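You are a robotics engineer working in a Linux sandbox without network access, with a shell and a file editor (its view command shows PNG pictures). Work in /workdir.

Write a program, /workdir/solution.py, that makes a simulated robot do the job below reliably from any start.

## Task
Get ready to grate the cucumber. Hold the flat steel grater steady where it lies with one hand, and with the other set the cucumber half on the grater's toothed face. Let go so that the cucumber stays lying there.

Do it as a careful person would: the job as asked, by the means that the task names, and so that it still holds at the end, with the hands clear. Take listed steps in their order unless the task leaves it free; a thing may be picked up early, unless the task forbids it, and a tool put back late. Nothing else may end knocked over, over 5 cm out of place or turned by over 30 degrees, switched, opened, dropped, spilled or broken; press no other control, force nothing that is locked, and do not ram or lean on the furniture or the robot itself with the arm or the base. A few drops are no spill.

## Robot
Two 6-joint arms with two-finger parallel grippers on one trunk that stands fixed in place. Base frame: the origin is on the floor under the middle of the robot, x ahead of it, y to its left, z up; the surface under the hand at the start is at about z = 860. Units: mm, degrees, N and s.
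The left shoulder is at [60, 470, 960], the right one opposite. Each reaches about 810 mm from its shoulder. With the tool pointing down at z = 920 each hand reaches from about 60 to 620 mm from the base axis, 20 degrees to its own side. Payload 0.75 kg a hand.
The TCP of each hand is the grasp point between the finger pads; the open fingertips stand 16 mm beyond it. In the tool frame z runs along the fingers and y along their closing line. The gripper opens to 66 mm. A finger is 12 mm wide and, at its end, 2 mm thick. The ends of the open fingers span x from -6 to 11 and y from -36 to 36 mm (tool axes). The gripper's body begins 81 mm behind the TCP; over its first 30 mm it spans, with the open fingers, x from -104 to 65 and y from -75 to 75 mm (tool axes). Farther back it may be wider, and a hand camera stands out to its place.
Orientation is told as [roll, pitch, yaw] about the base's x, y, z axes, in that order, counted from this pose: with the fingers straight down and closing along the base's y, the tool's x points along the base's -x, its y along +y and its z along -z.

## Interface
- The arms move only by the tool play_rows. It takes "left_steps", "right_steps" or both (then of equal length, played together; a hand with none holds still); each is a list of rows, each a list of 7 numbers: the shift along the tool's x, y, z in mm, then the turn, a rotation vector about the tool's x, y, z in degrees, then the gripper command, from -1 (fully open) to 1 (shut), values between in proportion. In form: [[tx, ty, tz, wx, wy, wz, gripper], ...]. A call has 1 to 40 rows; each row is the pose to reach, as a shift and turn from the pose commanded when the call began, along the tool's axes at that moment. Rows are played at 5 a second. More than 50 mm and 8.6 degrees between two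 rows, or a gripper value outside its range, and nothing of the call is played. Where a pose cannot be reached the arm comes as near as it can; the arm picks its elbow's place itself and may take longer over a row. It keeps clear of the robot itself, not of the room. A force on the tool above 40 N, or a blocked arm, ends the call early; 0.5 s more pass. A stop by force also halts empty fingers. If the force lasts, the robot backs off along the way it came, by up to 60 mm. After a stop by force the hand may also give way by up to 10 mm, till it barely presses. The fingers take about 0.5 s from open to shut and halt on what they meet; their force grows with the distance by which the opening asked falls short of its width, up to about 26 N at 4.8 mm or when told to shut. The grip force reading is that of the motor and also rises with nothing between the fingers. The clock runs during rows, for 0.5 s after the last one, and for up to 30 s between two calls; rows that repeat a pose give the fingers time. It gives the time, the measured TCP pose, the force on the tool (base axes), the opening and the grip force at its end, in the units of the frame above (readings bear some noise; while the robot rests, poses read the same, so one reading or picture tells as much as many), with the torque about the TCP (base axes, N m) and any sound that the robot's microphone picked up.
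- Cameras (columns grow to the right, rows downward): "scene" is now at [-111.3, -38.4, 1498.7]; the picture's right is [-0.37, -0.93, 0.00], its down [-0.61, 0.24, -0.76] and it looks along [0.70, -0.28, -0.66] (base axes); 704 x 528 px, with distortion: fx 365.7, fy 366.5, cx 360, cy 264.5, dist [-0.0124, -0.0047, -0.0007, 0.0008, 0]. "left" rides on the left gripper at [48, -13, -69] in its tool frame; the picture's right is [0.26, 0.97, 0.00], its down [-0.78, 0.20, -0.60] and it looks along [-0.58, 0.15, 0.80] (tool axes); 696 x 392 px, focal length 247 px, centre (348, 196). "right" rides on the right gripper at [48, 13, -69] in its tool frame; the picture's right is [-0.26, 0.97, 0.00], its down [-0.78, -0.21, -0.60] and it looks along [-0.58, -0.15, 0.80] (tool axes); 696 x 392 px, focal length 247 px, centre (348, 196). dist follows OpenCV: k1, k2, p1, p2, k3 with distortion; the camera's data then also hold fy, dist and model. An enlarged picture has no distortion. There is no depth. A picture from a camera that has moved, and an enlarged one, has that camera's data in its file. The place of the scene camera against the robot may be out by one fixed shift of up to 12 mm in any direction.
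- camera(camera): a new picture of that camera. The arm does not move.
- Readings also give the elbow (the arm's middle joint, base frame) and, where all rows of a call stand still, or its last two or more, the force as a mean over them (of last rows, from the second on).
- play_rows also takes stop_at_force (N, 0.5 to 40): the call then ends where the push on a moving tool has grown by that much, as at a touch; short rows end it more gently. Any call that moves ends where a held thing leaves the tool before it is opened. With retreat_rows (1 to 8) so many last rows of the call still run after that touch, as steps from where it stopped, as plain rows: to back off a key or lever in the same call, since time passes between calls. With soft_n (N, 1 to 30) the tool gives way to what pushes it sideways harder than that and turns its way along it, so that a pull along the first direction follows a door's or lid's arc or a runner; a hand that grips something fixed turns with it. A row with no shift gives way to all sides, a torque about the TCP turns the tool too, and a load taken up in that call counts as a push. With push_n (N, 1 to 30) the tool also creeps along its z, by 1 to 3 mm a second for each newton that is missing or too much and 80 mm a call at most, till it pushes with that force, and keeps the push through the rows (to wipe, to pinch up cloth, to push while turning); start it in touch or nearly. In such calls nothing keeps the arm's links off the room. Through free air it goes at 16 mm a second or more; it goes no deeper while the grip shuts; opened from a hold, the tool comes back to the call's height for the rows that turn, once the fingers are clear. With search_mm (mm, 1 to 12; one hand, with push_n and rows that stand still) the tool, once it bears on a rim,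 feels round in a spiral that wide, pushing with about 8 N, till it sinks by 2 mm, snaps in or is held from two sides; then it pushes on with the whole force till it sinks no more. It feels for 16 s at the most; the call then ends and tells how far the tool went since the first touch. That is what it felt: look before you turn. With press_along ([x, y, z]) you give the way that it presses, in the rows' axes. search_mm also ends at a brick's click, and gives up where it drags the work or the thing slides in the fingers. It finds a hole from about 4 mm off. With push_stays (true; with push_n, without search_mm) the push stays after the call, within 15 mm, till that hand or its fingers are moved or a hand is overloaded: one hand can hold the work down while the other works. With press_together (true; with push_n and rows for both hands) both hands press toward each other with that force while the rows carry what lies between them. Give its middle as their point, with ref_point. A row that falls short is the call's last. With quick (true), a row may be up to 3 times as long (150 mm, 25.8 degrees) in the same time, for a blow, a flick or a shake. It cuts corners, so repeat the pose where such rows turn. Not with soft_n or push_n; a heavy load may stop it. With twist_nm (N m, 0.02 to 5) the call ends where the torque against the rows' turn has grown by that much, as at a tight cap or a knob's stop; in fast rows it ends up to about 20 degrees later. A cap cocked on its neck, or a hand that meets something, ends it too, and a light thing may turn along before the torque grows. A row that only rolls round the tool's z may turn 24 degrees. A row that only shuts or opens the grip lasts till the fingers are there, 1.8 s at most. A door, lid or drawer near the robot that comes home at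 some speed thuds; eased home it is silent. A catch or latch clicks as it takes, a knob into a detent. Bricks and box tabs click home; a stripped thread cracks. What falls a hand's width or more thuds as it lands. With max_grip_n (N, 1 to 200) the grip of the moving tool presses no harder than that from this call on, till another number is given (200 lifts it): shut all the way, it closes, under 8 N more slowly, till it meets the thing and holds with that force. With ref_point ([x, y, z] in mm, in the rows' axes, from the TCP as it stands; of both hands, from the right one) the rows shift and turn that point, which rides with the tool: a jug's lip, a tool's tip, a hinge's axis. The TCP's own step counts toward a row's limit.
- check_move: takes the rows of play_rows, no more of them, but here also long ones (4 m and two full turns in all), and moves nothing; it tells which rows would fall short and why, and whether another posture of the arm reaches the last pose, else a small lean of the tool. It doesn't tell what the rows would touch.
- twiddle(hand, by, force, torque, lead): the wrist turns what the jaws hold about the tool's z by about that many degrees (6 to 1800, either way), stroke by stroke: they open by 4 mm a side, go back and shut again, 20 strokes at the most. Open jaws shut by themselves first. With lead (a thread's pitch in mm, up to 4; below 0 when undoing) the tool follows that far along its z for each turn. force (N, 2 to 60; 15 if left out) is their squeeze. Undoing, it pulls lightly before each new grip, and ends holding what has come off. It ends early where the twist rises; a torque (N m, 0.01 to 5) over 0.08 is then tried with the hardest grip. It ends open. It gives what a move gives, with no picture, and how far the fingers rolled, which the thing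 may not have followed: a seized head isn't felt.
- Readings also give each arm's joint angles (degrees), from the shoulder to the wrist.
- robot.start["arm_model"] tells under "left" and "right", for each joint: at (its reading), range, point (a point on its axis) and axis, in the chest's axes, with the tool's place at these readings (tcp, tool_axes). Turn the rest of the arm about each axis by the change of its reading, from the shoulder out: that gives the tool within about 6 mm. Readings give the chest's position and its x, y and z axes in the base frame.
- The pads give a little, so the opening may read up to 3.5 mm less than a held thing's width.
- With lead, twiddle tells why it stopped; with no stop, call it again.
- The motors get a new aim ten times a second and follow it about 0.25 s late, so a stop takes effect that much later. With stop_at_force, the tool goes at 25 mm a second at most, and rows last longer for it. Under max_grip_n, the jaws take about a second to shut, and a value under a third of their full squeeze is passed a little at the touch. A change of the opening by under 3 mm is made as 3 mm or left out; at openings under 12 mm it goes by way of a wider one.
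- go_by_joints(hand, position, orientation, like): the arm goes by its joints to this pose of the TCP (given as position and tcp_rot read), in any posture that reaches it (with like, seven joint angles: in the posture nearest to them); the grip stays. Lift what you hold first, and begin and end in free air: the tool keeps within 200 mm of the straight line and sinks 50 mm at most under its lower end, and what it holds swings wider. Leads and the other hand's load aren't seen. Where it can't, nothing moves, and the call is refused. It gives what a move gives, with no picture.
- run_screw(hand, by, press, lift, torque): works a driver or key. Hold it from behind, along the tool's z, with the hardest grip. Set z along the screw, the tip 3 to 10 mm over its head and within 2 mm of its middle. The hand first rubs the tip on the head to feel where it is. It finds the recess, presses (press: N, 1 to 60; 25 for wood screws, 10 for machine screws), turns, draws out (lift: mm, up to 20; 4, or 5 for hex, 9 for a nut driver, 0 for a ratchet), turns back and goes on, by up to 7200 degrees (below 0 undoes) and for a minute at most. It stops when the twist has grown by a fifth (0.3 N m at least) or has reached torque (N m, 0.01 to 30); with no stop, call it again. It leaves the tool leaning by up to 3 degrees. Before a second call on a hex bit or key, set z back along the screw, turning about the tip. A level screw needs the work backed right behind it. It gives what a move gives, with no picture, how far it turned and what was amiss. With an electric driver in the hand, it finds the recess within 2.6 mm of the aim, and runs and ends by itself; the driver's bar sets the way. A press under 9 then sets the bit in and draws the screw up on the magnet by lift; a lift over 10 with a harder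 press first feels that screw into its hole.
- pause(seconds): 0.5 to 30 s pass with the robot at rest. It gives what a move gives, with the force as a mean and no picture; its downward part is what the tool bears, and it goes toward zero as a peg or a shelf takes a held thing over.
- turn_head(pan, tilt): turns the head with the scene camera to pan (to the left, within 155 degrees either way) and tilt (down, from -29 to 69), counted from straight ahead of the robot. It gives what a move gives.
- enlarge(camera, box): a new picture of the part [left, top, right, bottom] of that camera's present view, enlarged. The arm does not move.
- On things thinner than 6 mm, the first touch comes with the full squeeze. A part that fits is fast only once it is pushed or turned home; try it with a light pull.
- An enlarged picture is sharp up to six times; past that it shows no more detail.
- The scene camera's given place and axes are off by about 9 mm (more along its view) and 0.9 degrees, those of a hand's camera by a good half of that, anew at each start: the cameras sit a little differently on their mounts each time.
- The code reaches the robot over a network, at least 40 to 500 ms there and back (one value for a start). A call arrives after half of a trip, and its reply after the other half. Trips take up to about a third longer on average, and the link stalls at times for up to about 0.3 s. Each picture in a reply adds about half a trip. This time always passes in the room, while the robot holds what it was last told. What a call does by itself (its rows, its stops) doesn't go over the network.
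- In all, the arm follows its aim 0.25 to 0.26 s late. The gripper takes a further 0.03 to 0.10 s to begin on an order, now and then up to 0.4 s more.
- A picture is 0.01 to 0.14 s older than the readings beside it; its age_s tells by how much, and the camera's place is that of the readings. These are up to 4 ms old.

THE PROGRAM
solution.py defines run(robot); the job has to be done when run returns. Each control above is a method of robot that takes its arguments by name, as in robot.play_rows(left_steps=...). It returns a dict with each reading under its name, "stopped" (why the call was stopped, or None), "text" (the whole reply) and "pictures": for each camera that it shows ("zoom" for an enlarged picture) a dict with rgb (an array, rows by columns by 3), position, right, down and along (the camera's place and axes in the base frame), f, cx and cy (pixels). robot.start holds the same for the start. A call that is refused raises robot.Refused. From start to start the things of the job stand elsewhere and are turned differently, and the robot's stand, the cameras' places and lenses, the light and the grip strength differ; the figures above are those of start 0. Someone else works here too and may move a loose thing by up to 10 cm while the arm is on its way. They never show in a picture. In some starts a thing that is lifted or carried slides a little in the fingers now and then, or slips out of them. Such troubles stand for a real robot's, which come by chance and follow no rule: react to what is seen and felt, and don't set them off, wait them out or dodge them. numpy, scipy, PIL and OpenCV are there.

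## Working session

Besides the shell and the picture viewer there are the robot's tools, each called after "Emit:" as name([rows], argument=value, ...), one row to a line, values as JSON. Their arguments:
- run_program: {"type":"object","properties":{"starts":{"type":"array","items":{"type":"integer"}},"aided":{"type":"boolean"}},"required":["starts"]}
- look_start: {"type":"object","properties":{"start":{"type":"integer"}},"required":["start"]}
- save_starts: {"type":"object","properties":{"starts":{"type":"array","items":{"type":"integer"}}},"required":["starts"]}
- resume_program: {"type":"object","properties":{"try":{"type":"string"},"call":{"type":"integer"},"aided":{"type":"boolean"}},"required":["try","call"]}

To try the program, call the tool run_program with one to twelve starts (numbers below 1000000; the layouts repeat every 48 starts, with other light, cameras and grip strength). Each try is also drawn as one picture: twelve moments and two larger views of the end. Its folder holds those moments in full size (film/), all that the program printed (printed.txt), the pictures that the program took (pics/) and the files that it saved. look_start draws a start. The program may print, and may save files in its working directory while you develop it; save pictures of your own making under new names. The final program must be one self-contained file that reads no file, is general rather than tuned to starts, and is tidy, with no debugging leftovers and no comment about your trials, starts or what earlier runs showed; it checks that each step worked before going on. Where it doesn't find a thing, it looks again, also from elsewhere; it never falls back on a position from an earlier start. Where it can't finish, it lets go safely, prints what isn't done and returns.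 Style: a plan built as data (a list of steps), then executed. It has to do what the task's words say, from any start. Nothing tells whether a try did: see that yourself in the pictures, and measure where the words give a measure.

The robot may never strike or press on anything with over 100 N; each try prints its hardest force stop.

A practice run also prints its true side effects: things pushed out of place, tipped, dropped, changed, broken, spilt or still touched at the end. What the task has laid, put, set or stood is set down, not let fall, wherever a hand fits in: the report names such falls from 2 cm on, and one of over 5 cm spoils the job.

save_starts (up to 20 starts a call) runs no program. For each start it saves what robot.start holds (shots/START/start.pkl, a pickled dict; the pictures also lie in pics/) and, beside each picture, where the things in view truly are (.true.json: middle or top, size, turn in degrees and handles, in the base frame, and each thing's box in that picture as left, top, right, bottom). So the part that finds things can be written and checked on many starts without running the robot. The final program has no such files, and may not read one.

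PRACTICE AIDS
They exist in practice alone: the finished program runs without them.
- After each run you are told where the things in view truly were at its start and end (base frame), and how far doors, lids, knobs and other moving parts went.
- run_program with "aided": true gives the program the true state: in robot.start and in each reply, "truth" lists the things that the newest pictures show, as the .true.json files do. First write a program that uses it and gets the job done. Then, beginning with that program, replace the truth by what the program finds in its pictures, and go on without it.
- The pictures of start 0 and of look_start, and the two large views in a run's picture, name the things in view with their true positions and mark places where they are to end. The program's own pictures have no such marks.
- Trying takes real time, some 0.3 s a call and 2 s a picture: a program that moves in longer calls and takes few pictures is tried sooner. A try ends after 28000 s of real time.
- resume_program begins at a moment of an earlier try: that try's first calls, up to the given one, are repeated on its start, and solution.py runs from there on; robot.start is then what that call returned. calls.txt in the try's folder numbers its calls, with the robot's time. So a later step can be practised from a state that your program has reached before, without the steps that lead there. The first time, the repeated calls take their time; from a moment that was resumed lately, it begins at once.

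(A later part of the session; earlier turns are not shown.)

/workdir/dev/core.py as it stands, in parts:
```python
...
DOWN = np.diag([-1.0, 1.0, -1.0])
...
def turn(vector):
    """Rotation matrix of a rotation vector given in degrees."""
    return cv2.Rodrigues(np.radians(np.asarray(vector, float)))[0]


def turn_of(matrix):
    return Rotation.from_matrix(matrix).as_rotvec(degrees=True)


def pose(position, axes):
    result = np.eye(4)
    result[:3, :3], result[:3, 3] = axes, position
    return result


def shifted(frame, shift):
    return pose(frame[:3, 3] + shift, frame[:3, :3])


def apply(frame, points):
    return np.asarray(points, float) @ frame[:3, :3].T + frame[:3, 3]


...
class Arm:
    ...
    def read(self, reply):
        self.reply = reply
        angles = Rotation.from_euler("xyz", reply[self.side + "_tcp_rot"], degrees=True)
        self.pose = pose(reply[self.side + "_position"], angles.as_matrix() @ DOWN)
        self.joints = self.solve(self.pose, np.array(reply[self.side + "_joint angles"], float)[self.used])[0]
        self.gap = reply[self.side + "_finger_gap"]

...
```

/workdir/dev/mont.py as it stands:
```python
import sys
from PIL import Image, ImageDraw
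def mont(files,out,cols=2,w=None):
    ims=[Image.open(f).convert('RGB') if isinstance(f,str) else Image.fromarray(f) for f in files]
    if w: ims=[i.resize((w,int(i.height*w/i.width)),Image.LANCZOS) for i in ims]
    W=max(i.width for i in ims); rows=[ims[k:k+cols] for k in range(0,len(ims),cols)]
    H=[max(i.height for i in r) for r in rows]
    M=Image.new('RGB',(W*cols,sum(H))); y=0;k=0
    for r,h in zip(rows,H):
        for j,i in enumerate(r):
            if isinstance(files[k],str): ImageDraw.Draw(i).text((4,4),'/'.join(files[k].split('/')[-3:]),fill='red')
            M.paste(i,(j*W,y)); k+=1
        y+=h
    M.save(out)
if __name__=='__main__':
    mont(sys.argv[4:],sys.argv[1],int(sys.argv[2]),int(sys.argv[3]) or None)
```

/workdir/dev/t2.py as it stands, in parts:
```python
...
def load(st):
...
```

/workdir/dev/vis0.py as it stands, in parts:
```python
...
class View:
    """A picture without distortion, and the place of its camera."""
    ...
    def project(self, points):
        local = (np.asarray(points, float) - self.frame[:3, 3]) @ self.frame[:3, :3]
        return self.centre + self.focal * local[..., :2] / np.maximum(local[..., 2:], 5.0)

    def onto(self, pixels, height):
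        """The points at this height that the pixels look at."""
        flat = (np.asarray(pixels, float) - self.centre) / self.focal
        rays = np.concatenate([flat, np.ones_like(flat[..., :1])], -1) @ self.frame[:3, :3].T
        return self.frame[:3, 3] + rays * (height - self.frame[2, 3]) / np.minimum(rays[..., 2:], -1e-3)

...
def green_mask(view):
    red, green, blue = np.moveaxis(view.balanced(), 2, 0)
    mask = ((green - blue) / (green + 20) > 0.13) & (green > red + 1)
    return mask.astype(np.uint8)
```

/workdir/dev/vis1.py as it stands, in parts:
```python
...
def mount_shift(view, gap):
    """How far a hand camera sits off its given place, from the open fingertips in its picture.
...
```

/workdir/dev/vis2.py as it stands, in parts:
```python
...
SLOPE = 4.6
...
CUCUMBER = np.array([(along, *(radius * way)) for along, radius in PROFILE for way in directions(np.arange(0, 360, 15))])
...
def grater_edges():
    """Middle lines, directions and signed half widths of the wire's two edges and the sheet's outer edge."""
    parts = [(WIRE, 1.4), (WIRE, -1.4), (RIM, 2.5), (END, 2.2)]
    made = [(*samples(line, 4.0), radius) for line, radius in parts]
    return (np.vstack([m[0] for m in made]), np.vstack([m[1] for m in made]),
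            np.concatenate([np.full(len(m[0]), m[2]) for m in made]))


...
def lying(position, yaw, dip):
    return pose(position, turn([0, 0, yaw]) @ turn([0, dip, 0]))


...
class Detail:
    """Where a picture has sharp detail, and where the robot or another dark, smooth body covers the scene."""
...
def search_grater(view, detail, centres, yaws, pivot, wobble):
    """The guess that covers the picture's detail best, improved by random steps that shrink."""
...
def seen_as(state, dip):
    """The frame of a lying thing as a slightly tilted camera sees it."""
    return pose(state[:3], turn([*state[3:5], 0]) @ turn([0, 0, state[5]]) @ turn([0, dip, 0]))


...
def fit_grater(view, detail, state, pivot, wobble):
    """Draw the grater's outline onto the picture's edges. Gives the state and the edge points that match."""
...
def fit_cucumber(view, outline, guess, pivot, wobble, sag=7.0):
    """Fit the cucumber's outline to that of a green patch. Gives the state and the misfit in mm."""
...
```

View /workdir/dev/v.png

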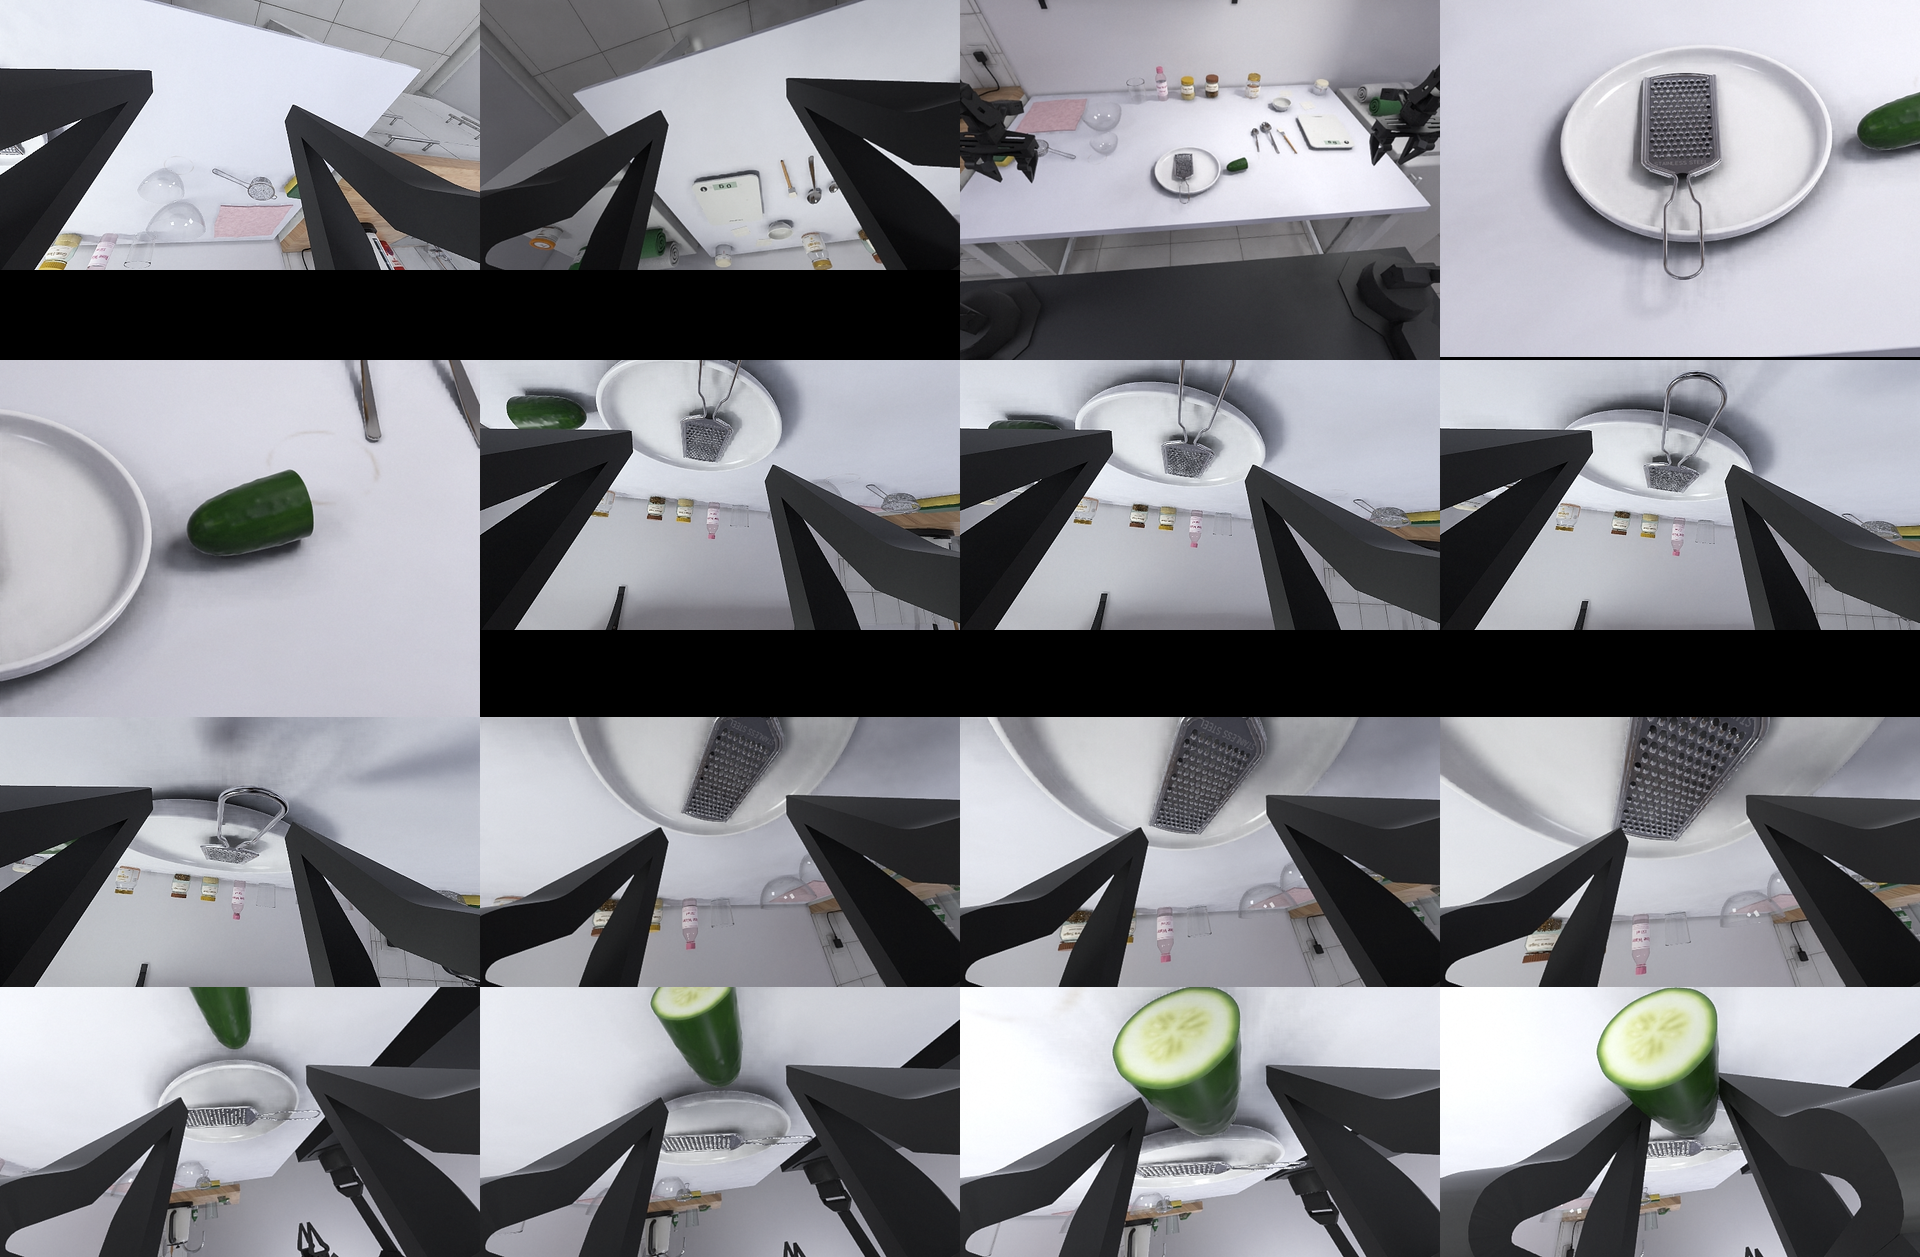

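```bash
cd /workdir/dev; cat > t3.py <<'E'
from vis2 import *
import pickle,glob
from mont import mont
np.set_printoptions(precision=1,suppress=True,linewidth=200)
ims=[]
for f in sorted(glob.glob('../runs/008_*/log.pkl')):
    comp={}
    out={'left':[],'right':[]}
    for tag,r,T,q,gap in pickle.load(open(f,'rb')):
        cam=list(r['pictures'])[0]
        if cam not in out or gap<65 or tag in('g35','g5','s55','s25','c35','c0'): continue
        v=View(r['pictures'][cam]); v.frame=np.linalg.inv(T)@v.frame; mount_shift.rms=-1
        s=mount_shift(v,66); r1=mount_shift.rms
        comp[cam]=np.maximum(comp.get(cam,0),v.rgb); v.rgb=comp[cam]
        s2=mount_shift(v,66)
        out[cam].append(f'{tag}:{s} {r1:.1f}|{s2} {mount_shift.rms:.1f}')
    for cam in out: print(f[12:-8],cam,'  '.join(out[cam]))
    ims.append(comp['left'])
mont([ims[4],ims[7]],'v.png',2,696)
E
python t3.py; python - <<'E'
import json,glob
S=set()
for f in glob.glob('/workdir/shots/*/pics/*scene.true.json'):
    d=json.load(open(f)); d=d if isinstance(d,list) else d.get('things',d)
    for x in d:
        if x['name'] in('cucumber half','grater'): S.add((x['name'],tuple(x['size'])))
print(S)
E
```

```text
start0 left calib:[-5.5 10.7  7.4] 0.7|[-5.5 10.7  7.4] 0.7  g100:[-7.4 10.6  6.8] 0.7|[-7.3 10.6  6.7] 0.7  g65:[-7.4 10.2  6.8] 0.7|[-7.4 10.2  6.7] 0.7
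start0 right calib:[-1.9 -3.6  2. ] 0.2|[-1.9 -3.6  2. ] 0.2  s85:[-2.4 -3.1  2. ] 0.2|[-2.4 -3.1  2. ] 0.2  c70:None 2.6|[-3.2 -2.8  2.2] 0.2
start13 left calib:[  8.6  -1.6 -20.1] 0.3|[  8.6  -1.6 -20.1] 0.3  g100:[  7.7  -1.1 -19.5] 0.3|[  7.7  -1.1 -19.5] 0.3  g65:[  7.7  -1.  -19.5] 0.3|[  7.7  -1.  -19.5] 0.3
start13 right calib:[ 8.4 -0.7 -1.6] 0.4|[ 8.4 -0.7 -1.6] 0.4  s85:[ 8.  -0.3 -2.9] 0.2|[ 7.7 -0.4 -1.8] 0.4  c70:[ 17.9  -5.1 -19.1] 0.8|[ 8.5 -1.1 -2.2] 0.4
start14 left calib:[ 2.6 -2.9 -6.1] 0.2|[ 2.6 -2.9 -6.1] 0.2  g100:None 1.2|[ 2.5 -2.5 -6. ] 0.2  g65:None 12.1|[ 2.2 -2.6 -6. ] 0.2
start14 right calib:None 9.2|None 9.2  s85:[ 1.6 -3.7 -1. ] 0.2|[ 1.4 -3.8 -0.8] 0.3  c70:None 5.8|[ 0.9 -3.8 -0.5] 0.3
start23 left calib:[-0.2 -2.4  3.7] 0.3|[-0.2 -2.4  3.7] 0.3  g100:[-0.8 -1.8  4.6] 0.4|[-0.8 -1.9  4.8] 0.3  g65:[-1.  -1.6  4.4] 0.3|[-1.  -1.6  4.4] 0.3
start23 right calib:[-1.8  3.3  4.3] 0.4|[-1.8  3.3  4.3] 0.4  s85:[-1.6  2.9  4.7] 0.3|[-1.6  2.9  4.7] 0.3  c70:None 2.8|[-1.8  3.5  4.7] 0.3
start28 left calib:None 1.6|None 1.6  g100:[ 8.2 -1.3 -8.5] 0.2|[ 8.2 -1.3 -8.5] 0.2  g65:[ 7.9 -1.2 -8.7] 0.2|[ 7.9 -1.2 -8.7] 0.2
start28 right calib:None 9.7|None 9.7  s85:None 3.3|[-1.2  1.9  7.5] 0.2  c70:None 10.2|[-0.5  1.4  7.1] 0.2
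start29 left calib:[ 3.4 -0.9 -4.3] 0.3|[ 3.4 -0.9 -4.3] 0.3  g100:[ 3.4 -0.7 -4.1] 0.2|[ 3.2 -0.5 -3.8] 0.2  g65:[ 2.8 -0.5 -3.7] 0.3|[ 2.9 -0.4 -3.9] 0.3
start29 right calib:[ 5.7 -0.5 -6.4] 0.2|[ 5.7 -0.5 -6.4] 0.2  s85:[ 6.  -1.1 -6.3] 0.3|[ 6.  -1.1 -6.3] 0.3  c70:None 15.3|[ 5.4 -0.8 -6. ] 0.3
start3 left calib:[-1.1  1.5 -2.6] 0.3|[-1.1  1.5 -2.6] 0.3  g100:[-1.6  1.8 -2.4] 0.3|[-1.6  1.8 -2.4] 0.3  g65:[-1.8  1.8 -2.7] 0.3|[-1.8  1.8 -2.7] 0.3
start3 right calib:[-1.9 -2.6  1.7] 0.4|[-1.9 -2.6  1.7] 0.4  s85:[-1.9 -2.2  1. ] 0.4|[-2.1 -2.4  1.3] 0.4  c70:None 16.4|[-2.8 -2.   1.4] 0.4
start31 left calib:None 2.7|None 2.7  g100:[-4.  -0.2  0.5] 0.3|[-4.  -0.2  0.6] 0.4  g65:[-4.   0.2  0.2] 0.4|[-4.   0.1  0.5] 0.3
start31 right calib:None 10.8|None 10.8  s85:None 3.2|[-4.6  2.5 -5. ] 0.2  c70:None 1.9|[-4.8  2.  -4.9] 0.2
start6 left calib:[-1.6  4.7  9.5] 0.3|[-1.6  4.7  9.5] 0.3  g100:[-2.9  4.8  9.1] 0.3|[-3.   4.8  9.1] 0.3  g65:[-3.1  4.2  8.2] 0.3|[-3.1  4.2  8.2] 0.3
start6 right calib:None 14.1|None 14.1  s85:[1.  0.8 6. ] 0.7|[0.9 0.5 6.6] 0.4  c70:None 3.8|[1.8 0.4 6.4] 0.6
start9 left calib:[-7.4  0.4  6.3] 0.3|[-7.4  0.4  6.3] 0.3  g100:[-7.5  0.7  6.3] 0.6|[-7.4  0.5  6.5] 0.3  g65:None 10.8|[-7.6  0.4  6.4] 0.2
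start9 right calib:[ 1.6  1.2 -3.1] 0.5|[ 1.6  1.2 -3.1] 0.5  s85:[ 1.2  1.4 -2.9] 0.5|[ 1.2  1.4 -2.9] 0.5  c70:None 2.4|[ 1.6  0.9 -3.1] 0.6
{('grater', (69.0, 249.0, 6.0)), ('cucumber half', (71.0, 41.0, 41.0))}
```

View /workdir/dev/v.png

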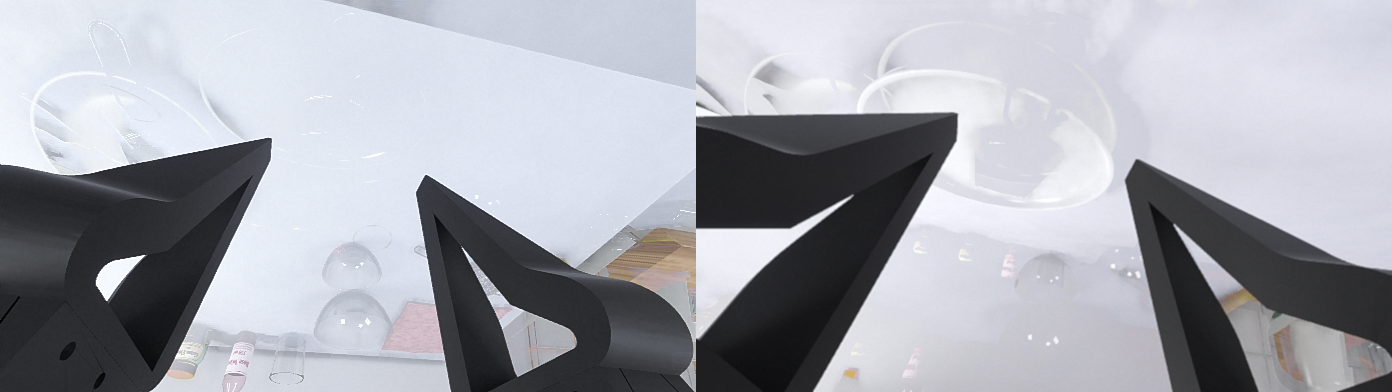

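```bash
cd /workdir/dev; cat > logs.py <<'E'
from vis2 import *
import pickle,glob,sys,time
from mont import mont
np.set_printoptions(precision=1,suppress=True,linewidth=220)
ST=[0,3,6,9,13,14,23,28,29,31]
def thing(rep,n):
    x=[x for x in rep['truth'] if x['name']==n]
    return x[0] if x else None
def tcp(r,side):
    return pose(r[side+'_position'],Rotation.from_euler('xyz',r[side+'_tcp_rot'],degrees=True).as_matrix()@DOWN)
def load(st):
    L=pickle.load(open(f'../runs/008_start{st}/log.pkl','rb')); mounts={}; out=[]; comp={}
    for tag,r,T,q,gap in L:
        cam=list(r['pictures'])[0]
        if cam in('left','right') and tag in('calib','g100','g65','s85','c70'):
            v=View(r['pictures'][cam]); v.frame=np.linalg.inv(tcp(r,cam))@v.frame
            comp[cam]=v.rgb=np.maximum(comp.get(cam,0),v.rgb); mounts[cam]=mount_shift(v,66)
    for tag,r,T,q,gap in L:
        cam=list(r['pictures'])[0]; v=View(r['pictures'][cam])
        if cam in mounts:
            T=tcp(r,cam); v.frame=shifted(v.frame,T[:3,:3]@mounts[cam])
        out.append((tag,cam,v,T,r))
    return out,mounts
E
cat > t2.py <<'E'
from logs import *
def draw(v,state):
    im=v.rgb.copy(); found,good,vis,ok,_,_=fit_grater.dbg
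    for p in v.project(apply(seen_as(state,SLOPE),grater_edges()[0])): cv2.circle(im,(int(round(p[0])),int(round(p[1]))),0,(0,0,255),-1)
    for p,o in zip(found[good],ok): cv2.circle(im,(int(round(p[0])),int(round(p[1]))),1,(0,255,0) if o else (255,0,0),-1)
    return im
if __name__=='__main__':
  ims=[]; rng=np.random.default_rng(0)
  for st in list(map(int,sys.argv[1:])) or ST:
    D,m=load(st); print(st)
    g=np.array(thing(D[2][4],'grater')['centre'])
    for tag,cam,v,T,r in D:
        if tag[0] in 'gs' and tag!='scene' or tag=='zg':
            t0=time.time(); d=Detail(v); hand=cam!='zoom'
            pivot=T[:3,3] if hand else g
            c0=g+np.r_[rng.normal(size=2)*10,0]
            C=c0+rng.normal(size=(3000,3))*[16,16,7 if hand else 0]
            s,sc=search_grater(v,d,C,rng.normal(size=3000)*4,pivot,1 if hand else .2)
            s2,n,fr=fit_grater(v,d,s,pivot,1 if hand else .2)
            F=seen_as(s2,SLOPE); loc=[-101,0,0] if tag[0]=='g' else [55,0,0]
            X=apply(F,loc); X=pivot+(X-pivot)@turn(s2[3:6]) if hand else X
            print(f' {tag:4} {sc:.0f} {n} {fr:.2f}',s2[3:],X-apply(lying(g,0,SLOPE),loc))
            if fr<.7: ims.append(draw(v,s2))
  if ims: mont(ims[:9],'v.png',3,640)
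E
python t2.py
```

```text
Traceback (most recent call last):
  File "/workdir/dev/t2.py", line 10, in <module>
    D,m=load(st); print(st)
        ~~~~^^^^
  File "/workdir/dev/logs.py", line 16, in load
    v=View(r['pictures'][cam]); v.frame=np.linalg.inv(tcp(r,cam))@v.frame
                                                      ~~~^^^^^^^
  File "/workdir/dev/logs.py", line 10, in tcp
    return pose(r[side+'_position'],Rotation.from_euler('xyz',r[side+'_tcp_rot'],degrees=True).as_matrix()@DOWN)
                ~^^^^^^^^^^^^^^^^^^
KeyError: 'left_position'
```

```bash
cd /workdir/dev; python - <<'E'
from logs import *
L=pickle.load(open(f'../runs/008_start0/log.pkl','rb'))
r=L[5][1]; print(r.keys()); print({k:v for k,v in r['pictures']['left'].items() if k!='rgb'})
np.set_printoptions(precision=2)
for st in (0,3,13):
    s=pickle.load(open(f'../shots/{st}/start.pkl','rb'))
    for side in ('left','right'):
        M=np.linalg.inv(tcp(s,side))@View(s['pictures'][side]).frame
        print(st,side,M[:3,3],turn_of(M[:3,:3]))
    for tag,r,T,q,gap in pickle.load(open(f'../runs/008_start{st}/log.pkl','rb')):
        cam=list(r['pictures'])[0]
        if cam in('left','right'):
            M=np.linalg.inv(T)@View(r['pictures'][cam]).frame
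            if st==0: print('  ',tag,cam,M[:3,3],turn_of(M[:3,:3]))
E
```

```text
dict_keys(['stopped', 'text', 'taken', 'truth', 'pictures'])
{'position': array([ 279.1,    2.5, 1007.7]), 'right': array([-0.2,  1. , -0.1]), 'down': array([0.3, 0.2, 0.9]), 'along': array([ 0.9,  0.2, -0.3]), 'f': 247.4, 'cx': 348.0, 'cy': 196.0, 'age_s': 0.031}
0 left [ 47.24 -12.36 -67.95] [-31.24 -23.96  72.5 ]
0 right [ 47.44  12.58 -68.86] [-25.79 -33.37 100.87]
   calib left [ 46.56 -12.71 -68.2 ] [-31.23 -24.03  72.46]
   calib right [ 46.92  12.52 -68.82] [-25.71 -33.33 100.84]
   g100 left [ 48.34 -12.7  -67.51] [-31.23 -23.96  72.47]
   g65 left [ 48.35 -12.17 -67.53] [-31.17 -23.99  72.51]
   g35 left [ 48.19 -12.46 -67.45] [-31.23 -24.04  72.52]
   g5 left [ 48.28 -12.64 -67.71] [-31.23 -24.05  72.53]
   s85 right [ 47.59  11.99 -68.77] [-25.84 -33.4  100.81]
   s55 right [ 47.45  12.57 -68.83] [-25.7  -33.47 100.84]
   s25 right [ 47.55  12.08 -68.62] [-25.74 -33.42 100.86]
   c70 right [ 48.42  11.88 -68.94] [-25.77 -33.47 100.78]
   c35 right [ 48.45  12.36 -68.75] [-25.6  -33.52 100.78]
   c0 right [ 48.26  11.99 -68.88] [-25.7  -33.41 100.74]
   held right [ 48.46  12.03 -68.75] [-25.69 -33.44 100.73]
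3 left [ 47.43 -12.76 -67.71] [-31.09 -23.98  72.39]
3 right [ 47.06  12.52 -68.74] [-25.6  -33.38 100.84]
13 left [ 44.21 -12.22 -63.2 ] [-31.21 -24.03  72.53]
13 right [ 47.66  12.02 -68.74] [-25.74 -33.44 100.83]
```

```bash
cd /workdir/dev; python - <<'E'
import re
s=open('logs.py').read()
i=s.index('def load')
s=s[:i]+'''def load(st):
    L=pickle.load(open(f'../runs/008_start{st}/log.pkl','rb')); mounts={}; out=[]; comp={}
    S=pickle.load(open(f'../shots/{st}/start.pkl','rb'))
    M={c:np.linalg.inv(tcp(S,c))@View(S['pictures'][c]).frame for c in('left','right')}
    for tag,r,T,q,gap in L:
        cam=list(r['pictures'])[0]
        if cam in('left','right') and tag in('calib','g100','g65','s85','c70'):
            v=View(r['pictures'][cam]); v.frame=M[cam]
            comp[cam]=v.rgb=np.maximum(comp.get(cam,0),v.rgb); mounts[cam]=mount_shift(v,66)
    for tag,r,T,q,gap in L:
        cam=list(r['pictures'])[0]; v=View(r['pictures'][cam])
        if cam in mounts:
            T=v.frame@np.linalg.inv(M[cam]); v.frame=shifted(v.frame,T[:3,:3]@mounts[cam])
        out.append((tag,cam,v,T,r))
    return out,{c:(M[c][:3,3]+mounts[c]) for c in M}
'''
open('logs.py','w').write(s)
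E
sed -i 's/D,m=load(st); print(st)/D,m=load(st); print(st,m)/' t2.py; python t2.py
```

```text
0 {'left': array([ 41. ,  -2.1, -60.8]), 'right': array([ 45.1,   8.9, -66.8])}
 zg   68 168 0.90 [ 0.2 -1.1 -0.4] [15.6  0.5  2. ]
 g100 54 125 0.86 [-0.8  5.1  2.4] [-5.4  4.9 -3.1]
 g65  61 163 0.92 [-1.8  4.6  2.1] [-0.2  9.3 -8. ]
 g35  71 183 0.93 [-2.8  4.3  2.6] [-2.1 11.  -7.2]
 g5   61 167 0.90 [-2.5  4.1  2.9] [-1.5 12.2 -7.7]
 s85  55 70 0.92 [-1.6 -1.2  1.3] [-1.2  5.4 -1.2]
 s55  55 70 0.93 [-1.1 -1.5  1.3] [-2.8  3.5 -1.6]
 s25  47 61 0.95 [ 0.2 -0.1  2.1] [ 2.9  1.1 -2.8]
3 {'left': array([ 46.3, -10.8, -70.3]), 'right': array([ 45.3,  10. , -67.3])}
 zg   69 173 0.87 [ 0.2 -1.4  0.1] [22.2 16.5  2.8]
 g100 53 135 0.81 [-0.1  1.   1.6] [ 0.1 -1.   1.6]
 g65  68 186 0.94 [-0.7  0.6  1.3] [-1.4  1.  -0.3]
 g35  64 183 0.92 [-0.7  0.5  1.3] [-1.5  1.3 -0.5]
 g5   57 175 0.88 [-0.7  0.4  1.3] [-1.   1.7 -1. ]
 s85  52 68 0.96 [0.9 2.8 0.4] [ 3.3 -5.7 -2.3]
 s55  52 69 0.96 [0.7 2.2 0.2] [ 0.5 -6.6 -2.2]
 s25  46 47 0.71 [0.6 3.8 2.8] [ 7.3 -7.2 -2.7]
6 {'left': array([ 45.3,  -8.5, -59.3]), 'right': array([ 49.3,  12.9, -62.4])}
 zg   59 168 0.90 [ 0.2 -1.1  0.1] [2.1 3.4 1.6]
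 g100 50 136 0.82 [ 0.2 -0.4 -2.7] [ -7.6 -13.    5.3]
 g65  59 155 0.85 [-0.1 -0.4 -3.1] [ -7.3 -12.1   3.4]
 g35  65 189 0.95 [-0.7 -0.2 -3.2] [ -8.7 -11.9   3.3]
 g5   60 151 0.80 [-0.9 -0.2 -3.2] [ -9.  -11.7   2. ]
 s85  42 47 0.96 [-0.4 -0.   2.1] [ 3.4  1.2 -0.1]
 s55  48 57 0.93 [-0.4 -0.1  2.4] [2.1 1.1 0.7]
 s25  45 62 0.78 [-0.4 -0.3  1.9] [25.6 12.3 -7.5]
9 {'left': array([ 40.5, -12.2, -61.5]), 'right': array([ 49.3,  13.4, -71.9])}
 zg   64 179 0.90 [ 0.2 -0.4 -0.4] [9.2 1.8 0.8]
 g100 56 154 0.85 [ 3.4 -2.6 -1.6] [8.9 5.5 4.2]
 g65  66 184 0.93 [ 4.  -2.9 -2. ] [7.1 3.  4. ]
 g35  64 182 0.92 [ 4.1 -3.  -2.3] [6.8 1.8 3.6]
 g5   55 168 0.85 [ 4.5 -3.  -2.6] [6.7 0.5 3.2]
 s85  51 63 0.98 [-4.5 -0.6  1.6] [ 3.5  5.8 -4.7]
 s55  52 65 0.93 [-2.9 -0.3  1.9] [ 6.1  3.7 -7.4]
 s25  48 55 0.72 [-1.4  2.9  5.4] [23.3  1.5 -9.9]
13 {'left': array([ 52.9, -13.4, -82.7]), 'right': array([ 56.2,  11.2, -70.7])}
 zg   68 173 0.87 [ 0.7 -0.8  0.5] [19.2 15.8  2. ]
 g100 57 153 0.86 [ 3.   0.8 -0.7] [-2.9 -2.   2.4]
 g65  66 185 0.93 [ 0.5  0.7 -1. ] [-2.1  2.7  0.5]
 g35  65 184 0.93 [ 0.4  0.4 -1. ] [-2.2  2.6 -0.2]
 g5   59 184 0.93 [ 0.9  0.4 -1. ] [-1.7  2.6 -0.9]
 s85  47 59 0.94 [-0.3  0.7  4. ] [14.   2.5 -4.1]
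 s55  51 56 0.77 [-2.   2.4  8.4] [22.3  3.3 -1.9]
 s25  51 70 1.00 [-3.9 -2.1  2.5] [-1.8 12.1 -3.7]
14 {'left': array([ 50.5, -15.4, -73.6]), 'right': array([ 49.2,   8.1, -69.5])}
 zg   65 153 0.89 [-0.   0.3 -0.5] [-4.9 11.4 -0.3]
 g100 58 149 0.85 [ 5.4  0.6 -3.1] [4.1 9.1 0.4]
 g65  63 167 0.89 [ 3.8  0.3 -3.2] [ 3.7 11.2 -0.3]
 g35  60 168 0.89 [ 4.3 -0.  -3.2] [ 3.9 10.2 -0.9]
 g5   59 160 0.85 [ 5.7 -0.4 -3.6] [ 5.7 10.6 -2.5]
 s85  51 68 0.96 [ 3.8  6.4 -4.7] [-0.2 -8.  -1.7]
 s55  50 70 0.96 [ 4.1  7.  -4.6] [ 1.8 -9.8 -1.1]
 s25  46 63 0.91 [ 4.8  6.6 -4.8] [  1.3 -10.5  -1.3]
23 {'left': array([ 48.3, -14.9, -63.9]), 'right': array([ 46.7,  15.8, -64.4])}
 zg   67 177 0.89 [-0.  -1.9 -0.6] [ 37.8 -16.    3.9]
 g100 51 140 0.82 [-0.1  1.   1. ] [ 1.9  4.2 -0.1]
 g65  63 181 0.91 [-0.6  0.9  1. ] [-0.   5.  -0.1]
 g35  62 179 0.90 [-0.1  0.6  0.9] [-0.1  5.1 -1. ]
 g5   55 158 0.80 [0.3 0.7 1. ] [ 0.9  4.9 -1.3]
 s85  52 62 0.95 [-0.8 -1.4  0.3] [-1.3  4.5 -0.8]
 s55  51 64 0.90 [-0.1 -0.2  1.3] [ 3.3  3.1 -0.3]
 s25  46 54 0.71 [0.3 3.4 5. ] [21.7  2.3 -1.3]
28 {'left': array([ 56.9, -14.7, -76.7]), 'right': array([ 47.5,  14.5, -62.3])}
 zg   66 167 0.84 [ 0.3 -1.3 -0.4] [ 8.5 -1.5  2.1]
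 g100 57 144 0.87 [-2.3  2.4  2.2] [-4.7 -5.9 -1.8]
 g65  67 182 0.92 [-2.8  2.1  2.2] [-8.3 -3.8 -2. ]
 g35  64 190 0.96 [-2.6  2.2  2.3] [-8.5 -3.3 -2.4]
 g5   57 171 0.86 [-2.6  2.2  2.4] [-9.1 -2.1 -3. ]
 s85  40 44 0.98 [-2.1 -0.5  4.4] [13.9 -4.9 -5.1]
 s55  48 56 0.76 [-0.3  5.  11.2] [ 48.5 -13.   -3.9]
 s25  50 67 0.82 [-1.9 -0.6  4.4] [ 40.5   9.  -15.1]
29 {'left': array([ 52.5, -12.7, -71.9]), 'right': array([ 54. ,  12.5, -75.3])}
 zg   68 169 0.95 [-0.   0.4  0.4] [-10.8 -21.1  -0.3]
 g100 51 131 0.87 [-0.9  3.3  2.9] [-7.8 -2.   2.8]
 g65  64 159 0.84 [-1.8  2.7  2.8] [-4.8  1.1 -2.2]
 g35  62 168 0.90 [-2.4  2.6  2.9] [-5.1  2.4 -2.7]
 g5   59 167 0.84 [-2.6  2.6  3.1] [-4.8  3.1 -3.4]
 s85  58 79 0.94 [-2.  -1.8  0.5] [-2.   4.  -3.2]
 s55  58 79 0.96 [-1.8 -2.1  0.8] [-2.3  3.  -4. ]
 s25  48 60 0.88 [-2.5 -1.6  1. ] [-2.4  3.7 -2.5]
31 {'left': array([ 44.3, -12.4, -67.6]), 'right': array([ 43.4,  14.3, -73.3])}
 zg   63 159 0.80 [ 0.7 -2.2 -0.5] [28.6 10.8  4.2]
 g100 51 131 0.78 [ 1.4 -2.8 -2.3] [ 0.5 -8.1  6.3]
 g65  63 171 0.86 [ 1.2 -2.7 -3.1] [-0.7 -8.7  4.7]
 g35  64 184 0.93 [ 0.5 -2.6 -3.4] [-1.5 -8.8  3.3]
 g5   60 174 0.90 [ 1.1 -2.4 -3.7] [-1.7 -9.7  2.8]
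 s85  39 43 1.00 [ 0.6 -0.8  0.8] [-2.3  1.9 -0.1]
 s55  48 46 0.73 [2.1 3.4 6.5] [15.8 -6.3  2.7]
 s25  50 63 0.98 [-1.7 -0.8  1.5] [-1.   6.9 -0.1]
```

```bash
cd /workdir/dev; cat > t4.py <<'E'
from t2 import *
ims=[]; rng=np.random.default_rng(0)
for st in (28,13):
    D,m=load(st)
    g=np.array(thing(D[2][4],'grater')['centre'])
    for tag,cam,v,T,r in D:
        if tag[0] in 's' and tag!='scene':
            d=Detail(v); pivot=T[:3,3]
            C=g+rng.normal(size=(3000,3))*[16,16,7]
            s,sc=search_grater(v,d,C,rng.normal(size=3000)*4,pivot,1)
            s2,n,fr=fit_grater(v,d,s,pivot,1)
            im=draw(v,s2); im[d.open<.5]=im[d.open<.5]*.7+[40,0,40]
            ims.append(im); print(st,tag,s-np.r_[g,0,0,0],s2-np.r_[g,0,0,0],fr)
mont(ims,'v.png',3,660)
E
python t4.py
```

```text
28 s85 [ 27.3 -12.1  -0.5   1.3   5.4   5.3] [12.3 -9.8 -6.1 -2.2 -0.5  4.6] 0.9782608695652174
28 s55 [ 29.4 -12.   -0.8  -0.8   4.3   9.1] [ 29.2 -11.   -4.2  -1.5   3.5  10.5] 0.835820895522388
28 s25 [ 36.9   3.1 -11.1  -0.7  -0.    4.7] [ 41.6   6.6 -14.2  -2.4   0.2   4.8] 0.6785714285714286
13 s85 [24.5 -2.5  2.   2.7  6.2  5.4] [ 4.7  1.4 -3.8 -1.4 -0.4  3.5] 0.9642857142857143
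13 s55 [15.6 -4.9  4.   0.6  4.   9. ] [21.3 -0.5 -0.4 -3.4  4.  10. ] 0.7195121951219512
13 s25 [-0.4  3.8 -2.6 -0.7 -2.1  2.2] [-0.4  7.2 -5.6 -3.9 -2.1  2.4] 1.0
```

View /workdir/dev/v.png

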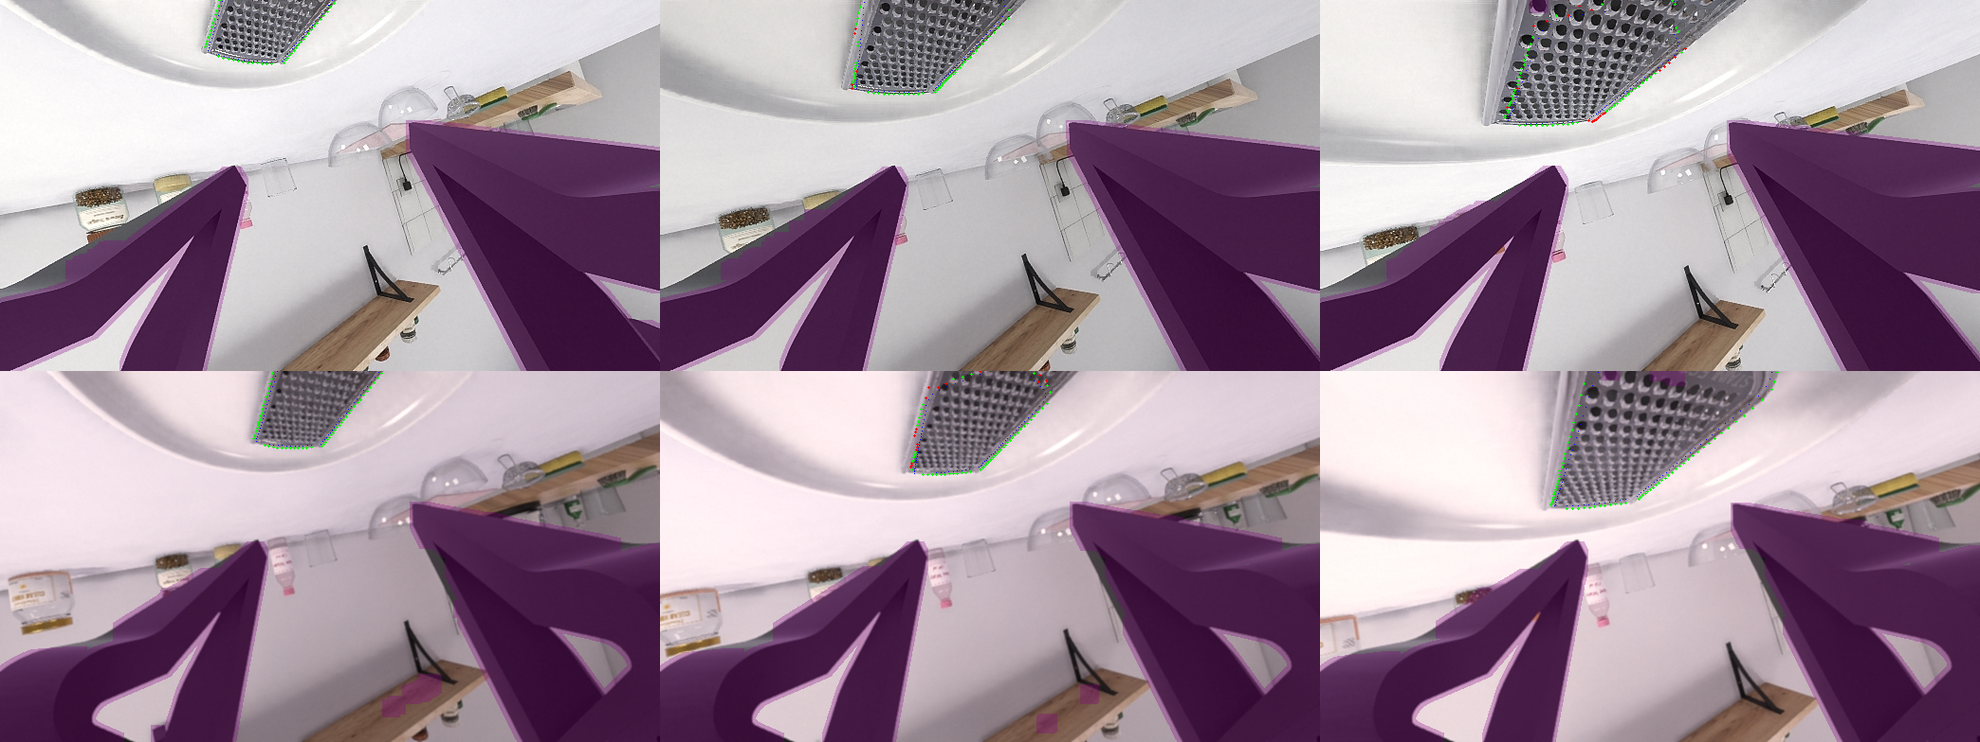

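```bash
cd /workdir/dev; cat >> vis2.py <<'E'


def green_patches(view, least=25):
    """The outlines of the green patches in a picture."""
    mask = cv2.morphologyEx(green_mask(view), cv2.MORPH_OPEN, np.ones((2, 2)), anchor=(0, 0))
    outlines, _ = cv2.findContours(cv2.morphologyEx(mask, cv2.MORPH_CLOSE, np.ones((3, 3))), cv2.RETR_EXTERNAL, cv2.CHAIN_APPROX_NONE)
    return [outline[:, 0].astype(float) for outline in outlines if cv2.contourArea(outline) > least]
E
cat > t5.py <<'E'
from logs import *
ims=[]; rng=np.random.default_rng(0)
for st in list(map(int,sys.argv[1:])) or ST:
    D,m=load(st); print(st)
    c=thing(D[2][4],'cucumber half'); c0=np.array(c['centre']); y0=c['yaw']
    for tag,cam,v,T,r in D:
        if tag in('scene','zc','c70','c35','c0','held'):
            hand=cam=='right'; t0=time.time()
            P=green_patches(v); cc=c0+[0,0,37*(tag=='held')]
            u=v.project(cc); o=min(P,key=lambda o:np.linalg.norm(o.mean(0)-u)/len(o)**.5)
            if not hand: cc=v.onto(o.mean(0),879)
            res=[]
            for yaw in ([y0+10,y0+190] if hand else range(0,360,45)):
                res.append(fit_cucumber(v,o,np.r_[cc,0,0,yaw],T[:3,3] if hand else cc,1 if hand else .1))
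            res.sort(key=lambda x:x[1]); s,e,ins=res[0]
            other=[x[1] for x in res if abs((x[0][5]-s[5]+180)%360-180)>30]
            s[5]=(s[5]-y0+180)%360-180+y0
            print(f' {tag:5} e {e:.2f} alt {min(other):.2f} in {ins:.2f}',s-np.r_[c0,0,0,y0], apply(np.linalg.inv(T),s[:3]) if hand else '',f'{time.time()-t0:.1f}')
            im=v.rgb.copy(); cv2.polylines(im,[o.astype(np.int32)],True,(255,0,255)); cv2.polylines(im,[cv2.convexHull(v.project(apply(seen_as(s,-3),CUCUMBER)).round().astype(np.int32))],True,(255,0,0))
            if tag in('c35','c0','held'): ims.append(im[:260,150:550])
mont(ims,'v.png',6,330)
E
python t5.py
```

```text
0
 scene e 1.31 alt 2.63 in 1.00 [22.2 -3.2 -0.1  0.   0.   1.9]  0.2
 zc    e 0.42 alt 1.83 in 1.00 [18.9 -4.6  0.3 -0.1 -0.   0.5]  0.3
 c70   e 0.47 alt 1.45 in 0.50 [ 4.   2.3 -9.  -0.1  0.1  2.1] [ 36.7  -5.  107.6] 0.1
 c35   e 0.21 alt 1.47 in 0.62 [ 3.7 -2.3 -3.3 -0.3  0.4  2.5] [21.  -3.5 52.8] 0.1
 c0    e 0.99 alt 1.64 in 0.88 [  3.2  -3.6  -6.  -13.5  -1.1  -1.2] [10.8 -1.5 12.6] 0.1
 held  e 1.00 alt 1.39 in 0.90 [ -1.2  -1.9  25.3 -10.4  -2.4   3.9] [ 9.4  0.5 12.7] 0.1
3
 scene e 2.90 alt 3.87 in 1.00 [32.5  9.4 -0.1  0.   0.   8.2]  0.3
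 zc    e 0.55 alt 1.90 in 1.00 [27.7 11.   0.2 -0.1 -0.   1.1]  0.3
 c70   e 0.41 alt 1.84 in 0.60 [ 2.5  1.2  7.4  1.3 -0.2  0.8] [29.4 -2.9 93. ] 0.1
 c35   e 0.43 alt 2.34 in 0.79 [ 3.8 -3.4  6.6  4.4 -0.1  0.4] [17.9 -1.4 42.1] 0.1
 c0    e 0.59 alt 1.30 in 1.00 [ 5.2 -6.9  6.2  2.4 -1.  -2.2] [ 8.  -4.   1.8] 0.1
 held  e 0.90 alt 1.42 in 1.00 [ 0.7 -6.  34.3  4.9 -0.  -1.7] [ 6.8 -2.3  2.4] 0.1
6
 scene e 1.74 alt 2.79 in 1.00 [11.5 -3.1 -0.1  0.   0.   4.1]  0.2
 zc    e 0.86 alt 1.54 in 1.00 [ 5.8 -2.   0.4 -0.5 -0.4 -1.5]  0.2
 c70   e 0.36 alt 1.65 in 0.52 [-2.3  4.  -4.8 -0.7 -1.   3.6] [ 32.1  -0.9 105.7] 0.1
 c35   e 0.41 alt 1.69 in 0.62 [-3.2  6.2 -0.4  1.4  1.9  2. ] [20.   0.7 49.2] 0.1
 c0    e 0.64 alt 1.65 in 1.00 [-3.2  6.5  0.4  2.1  1.1  1.2] [8.  2.2 6.4] 0.1
 held  e 0.73 alt 1.49 in 1.00 [-3.6  2.  35.2 -0.8  0.   0.2] [ 6.9 -1.4  7.3] 0.1
9
 scene e 1.71 alt 2.61 in 1.00 [14.6 -3.7 -0.  -0.   0.  -4.1]  0.2
 zc    e 0.56 alt 1.83 in 1.00 [11.  -3.6  0.3  0.1 -0.2  0.3]  0.3
 c70   e 0.46 alt 1.85 in 0.62 [ 1.5 -5.2 -6.6 -0.7  1.6  1.6] [ 39.1 -12.7 106.6] 0.1
 c35   e 0.36 alt 2.03 in 0.81 [-0.9 -1.4 -4.6 -0.2  0.9  1.5] [25.1 -3.2 55.8] 0.1
 c0    e 0.42 alt 1.61 in 1.00 [-0.2  2.4 -5.2  0.1 -1.   1.9] [ 7.   1.7 15.2] 0.1
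 held  e 0.57 alt 1.66 in 1.00 [-0.6 -1.2 25.2  1.  -2.4  0.6] [ 6.1 -2.3 17. ] 0.1
13
 scene e 2.76 alt 3.71 in 1.00 [32.2  9.9 -0.1  0.   0.1 -8.4]  0.2
 zc    e 0.76 alt 1.51 in 1.00 [24.  10.9  0.4  0.  -0.6 -0.3]  0.3
 c70   e 0.90 alt 2.31 in 0.77 [ 2.2 -1.4 -0.9  0.1 -0.9 -0.5] [ 27.5 -11.5 103.3] 0.1
 c35   e 0.61 alt 1.66 in 1.00 [-0.8  0.6  0.4 -0.5  1.2  0.1] [19.2 -3.1 51.1] 0.1
 c0    e 0.94 alt 1.54 in 1.00 [-2.8  0.9 -3.6 -0.1  8.2 -2.1] [ 7.8  0.5 12. ] 0.1
 held  e 1.08 alt 1.16 in 1.00 [-1.5 -1.4 21.3 -0.2 22.1 -1.2] [10.2 -1.7 18.3] 0.1
14
 scene e 1.66 alt 3.39 in 1.00 [ 0.3 10.9 -0.1 -0.   0.  -0.4]  0.2
 zc    e 0.50 alt 1.95 in 1.00 [-3.4  8.7 -0.2 -0.   0.   0.2]  0.2
 c70   e 0.16 alt 1.66 in 0.50 [-2.6  7.7 -0.4  0.1  0.  -4.1] [ 27.2   1.9 104.2] 0.1
 c35   e 0.43 alt 1.62 in 0.69 [-0.9 -6.2  7.6  0.1 -0.2 -5.8] [18.9 -0.7 40.4] 0.1
 c0    e 0.59 alt 1.69 in 1.00 [  3.1 -11.3   6.   -0.2  -0.4  -7.6] [10.1 -5.4  1.2] 0.1
 held  e 0.55 alt 1.64 in 1.00 [ -3.3 -10.1  35.3   1.5  -0.5  -2.2] [10.7 -1.2  1.5] 0.1
23
 scene e 0.88 alt 2.09 in 1.00 [ 46.1 -25.8  -0.    0.    0.   -1.3]  0.2
 zc    e 1.02 alt 1.75 in 1.00 [ 42.2 -26.6   0.4  -0.5  -0.5  -2.5]  0.2
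 c70   e 0.28 alt 1.93 in 0.62 [ 0.4  2.3  2.2 -0.3 -0.4 -0. ] [ 25.9   3.  100.3] 0.1
 c35   e 0.31 alt 1.97 in 1.00 [-0.6  2.8  2.2 -0.8 -0.9  0.2] [17.   0.6 49.6] 0.1
 c0    e 0.41 alt 1.28 in 1.00 [-1.2  3.3  2.  -1.4 -1.  -0.1] [7.2 2.  6.4] 0.1
 held  e 0.76 alt 1.80 in 1.00 [-7.8 -2.  32.5 -1.6 -3.7 -2.6] [ 7.1 -2.1  7.4] 0.1
28
 scene e 1.84 alt 2.97 in 1.00 [14.5 -9.4 -0.1  0.   0.   2.6]  0.2
 zc    e 0.84 alt 1.65 in 1.00 [ 8.9 -8.5  0.4 -0.3 -0.2 -2.3]  0.3
 c70   e 0.28 alt 1.57 in 0.56 [ 1.5 -6.3 -2.8 -0.2 -0.5  3.8] [36.4  2.8 90.2] 0.1
 c35   e 0.37 alt 2.12 in 0.75 [ 0.8 -5.3 -2.4 -0.3 -0.5  4.4] [22.   5.3 47.7] 0.1
 c0    e 0.84 alt 1.56 in 1.00 [-0.4 -3.7 -4.  -2.5 -3.3  5.8] [ 7.3  3.  10.4] 0.1
 held  e 0.74 alt 1.65 in 1.00 [ 0.6 -0.1 31.7  0.5  1.   4.8] [ 6.9 -1.6 10.5] 0.1
29
 scene e 3.18 alt 4.00 in 1.00 [  3.3 -27.9  -0.1   0.1   0.1   1.6]  0.2
 zc    e 0.66 alt 1.54 in 1.00 [ -5.5 -25.6   0.4  -0.2  -0.5  -0.8]  0.2
 c70   e 0.67 alt 2.03 in 0.75 [-0.8  0.4  1.3 -0.8 -1.  -0.3] [23.  -3.3 99.4] 0.1
 c35   e 0.54 alt 1.69 in 1.00 [-2.2  2.3  1.6 -0.1  0.2  0. ] [18.8 -2.4 49.4] 0.1
 c0    e 0.71 alt 1.56 in 1.00 [-4.1  3.1  1.3  0.5  0.5 -1.4] [ 7.5 -0.7  7. ] 0.1
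 held  e 0.62 alt 1.43 in 1.00 [-5.3  1.  32.7 -0.5 -1.4 -2.2] [ 6.4 -2.   8.9] 0.1
31
 scene e 2.90 alt 3.74 in 1.00 [37.   8.7 -0.1 -0.   0.1 -9.4]  0.3
 zc    e 0.72 alt 1.74 in 1.00 [29.5  5.9  0.4  0.2 -0.2 -0.7]  0.3
 c70   e 0.21 alt 1.74 in 0.52 [-1.4  2.2 -0.6  0.8 -0.8  2.3] [ 26.3  -1.8 102. ] 0.1
 c35   e 0.50 alt 1.70 in 0.65 [-3.2  0.3 -0.  -0.8  0.8  2.1] [16.6  0.7 45. ] 0.1
 c0    e 1.02 alt 1.74 in 1.00 [-3.2 -1.5 -2.2 -4.4  9.2 -3.1] [ 5.7 -2.2  8.9] 0.1
 held  e 0.95 alt 1.50 in 1.00 [ 4.1  3.1 38.3 -3.8 13.5 -4.3] [ 5.6 -2.7 12. ] 0.1
```

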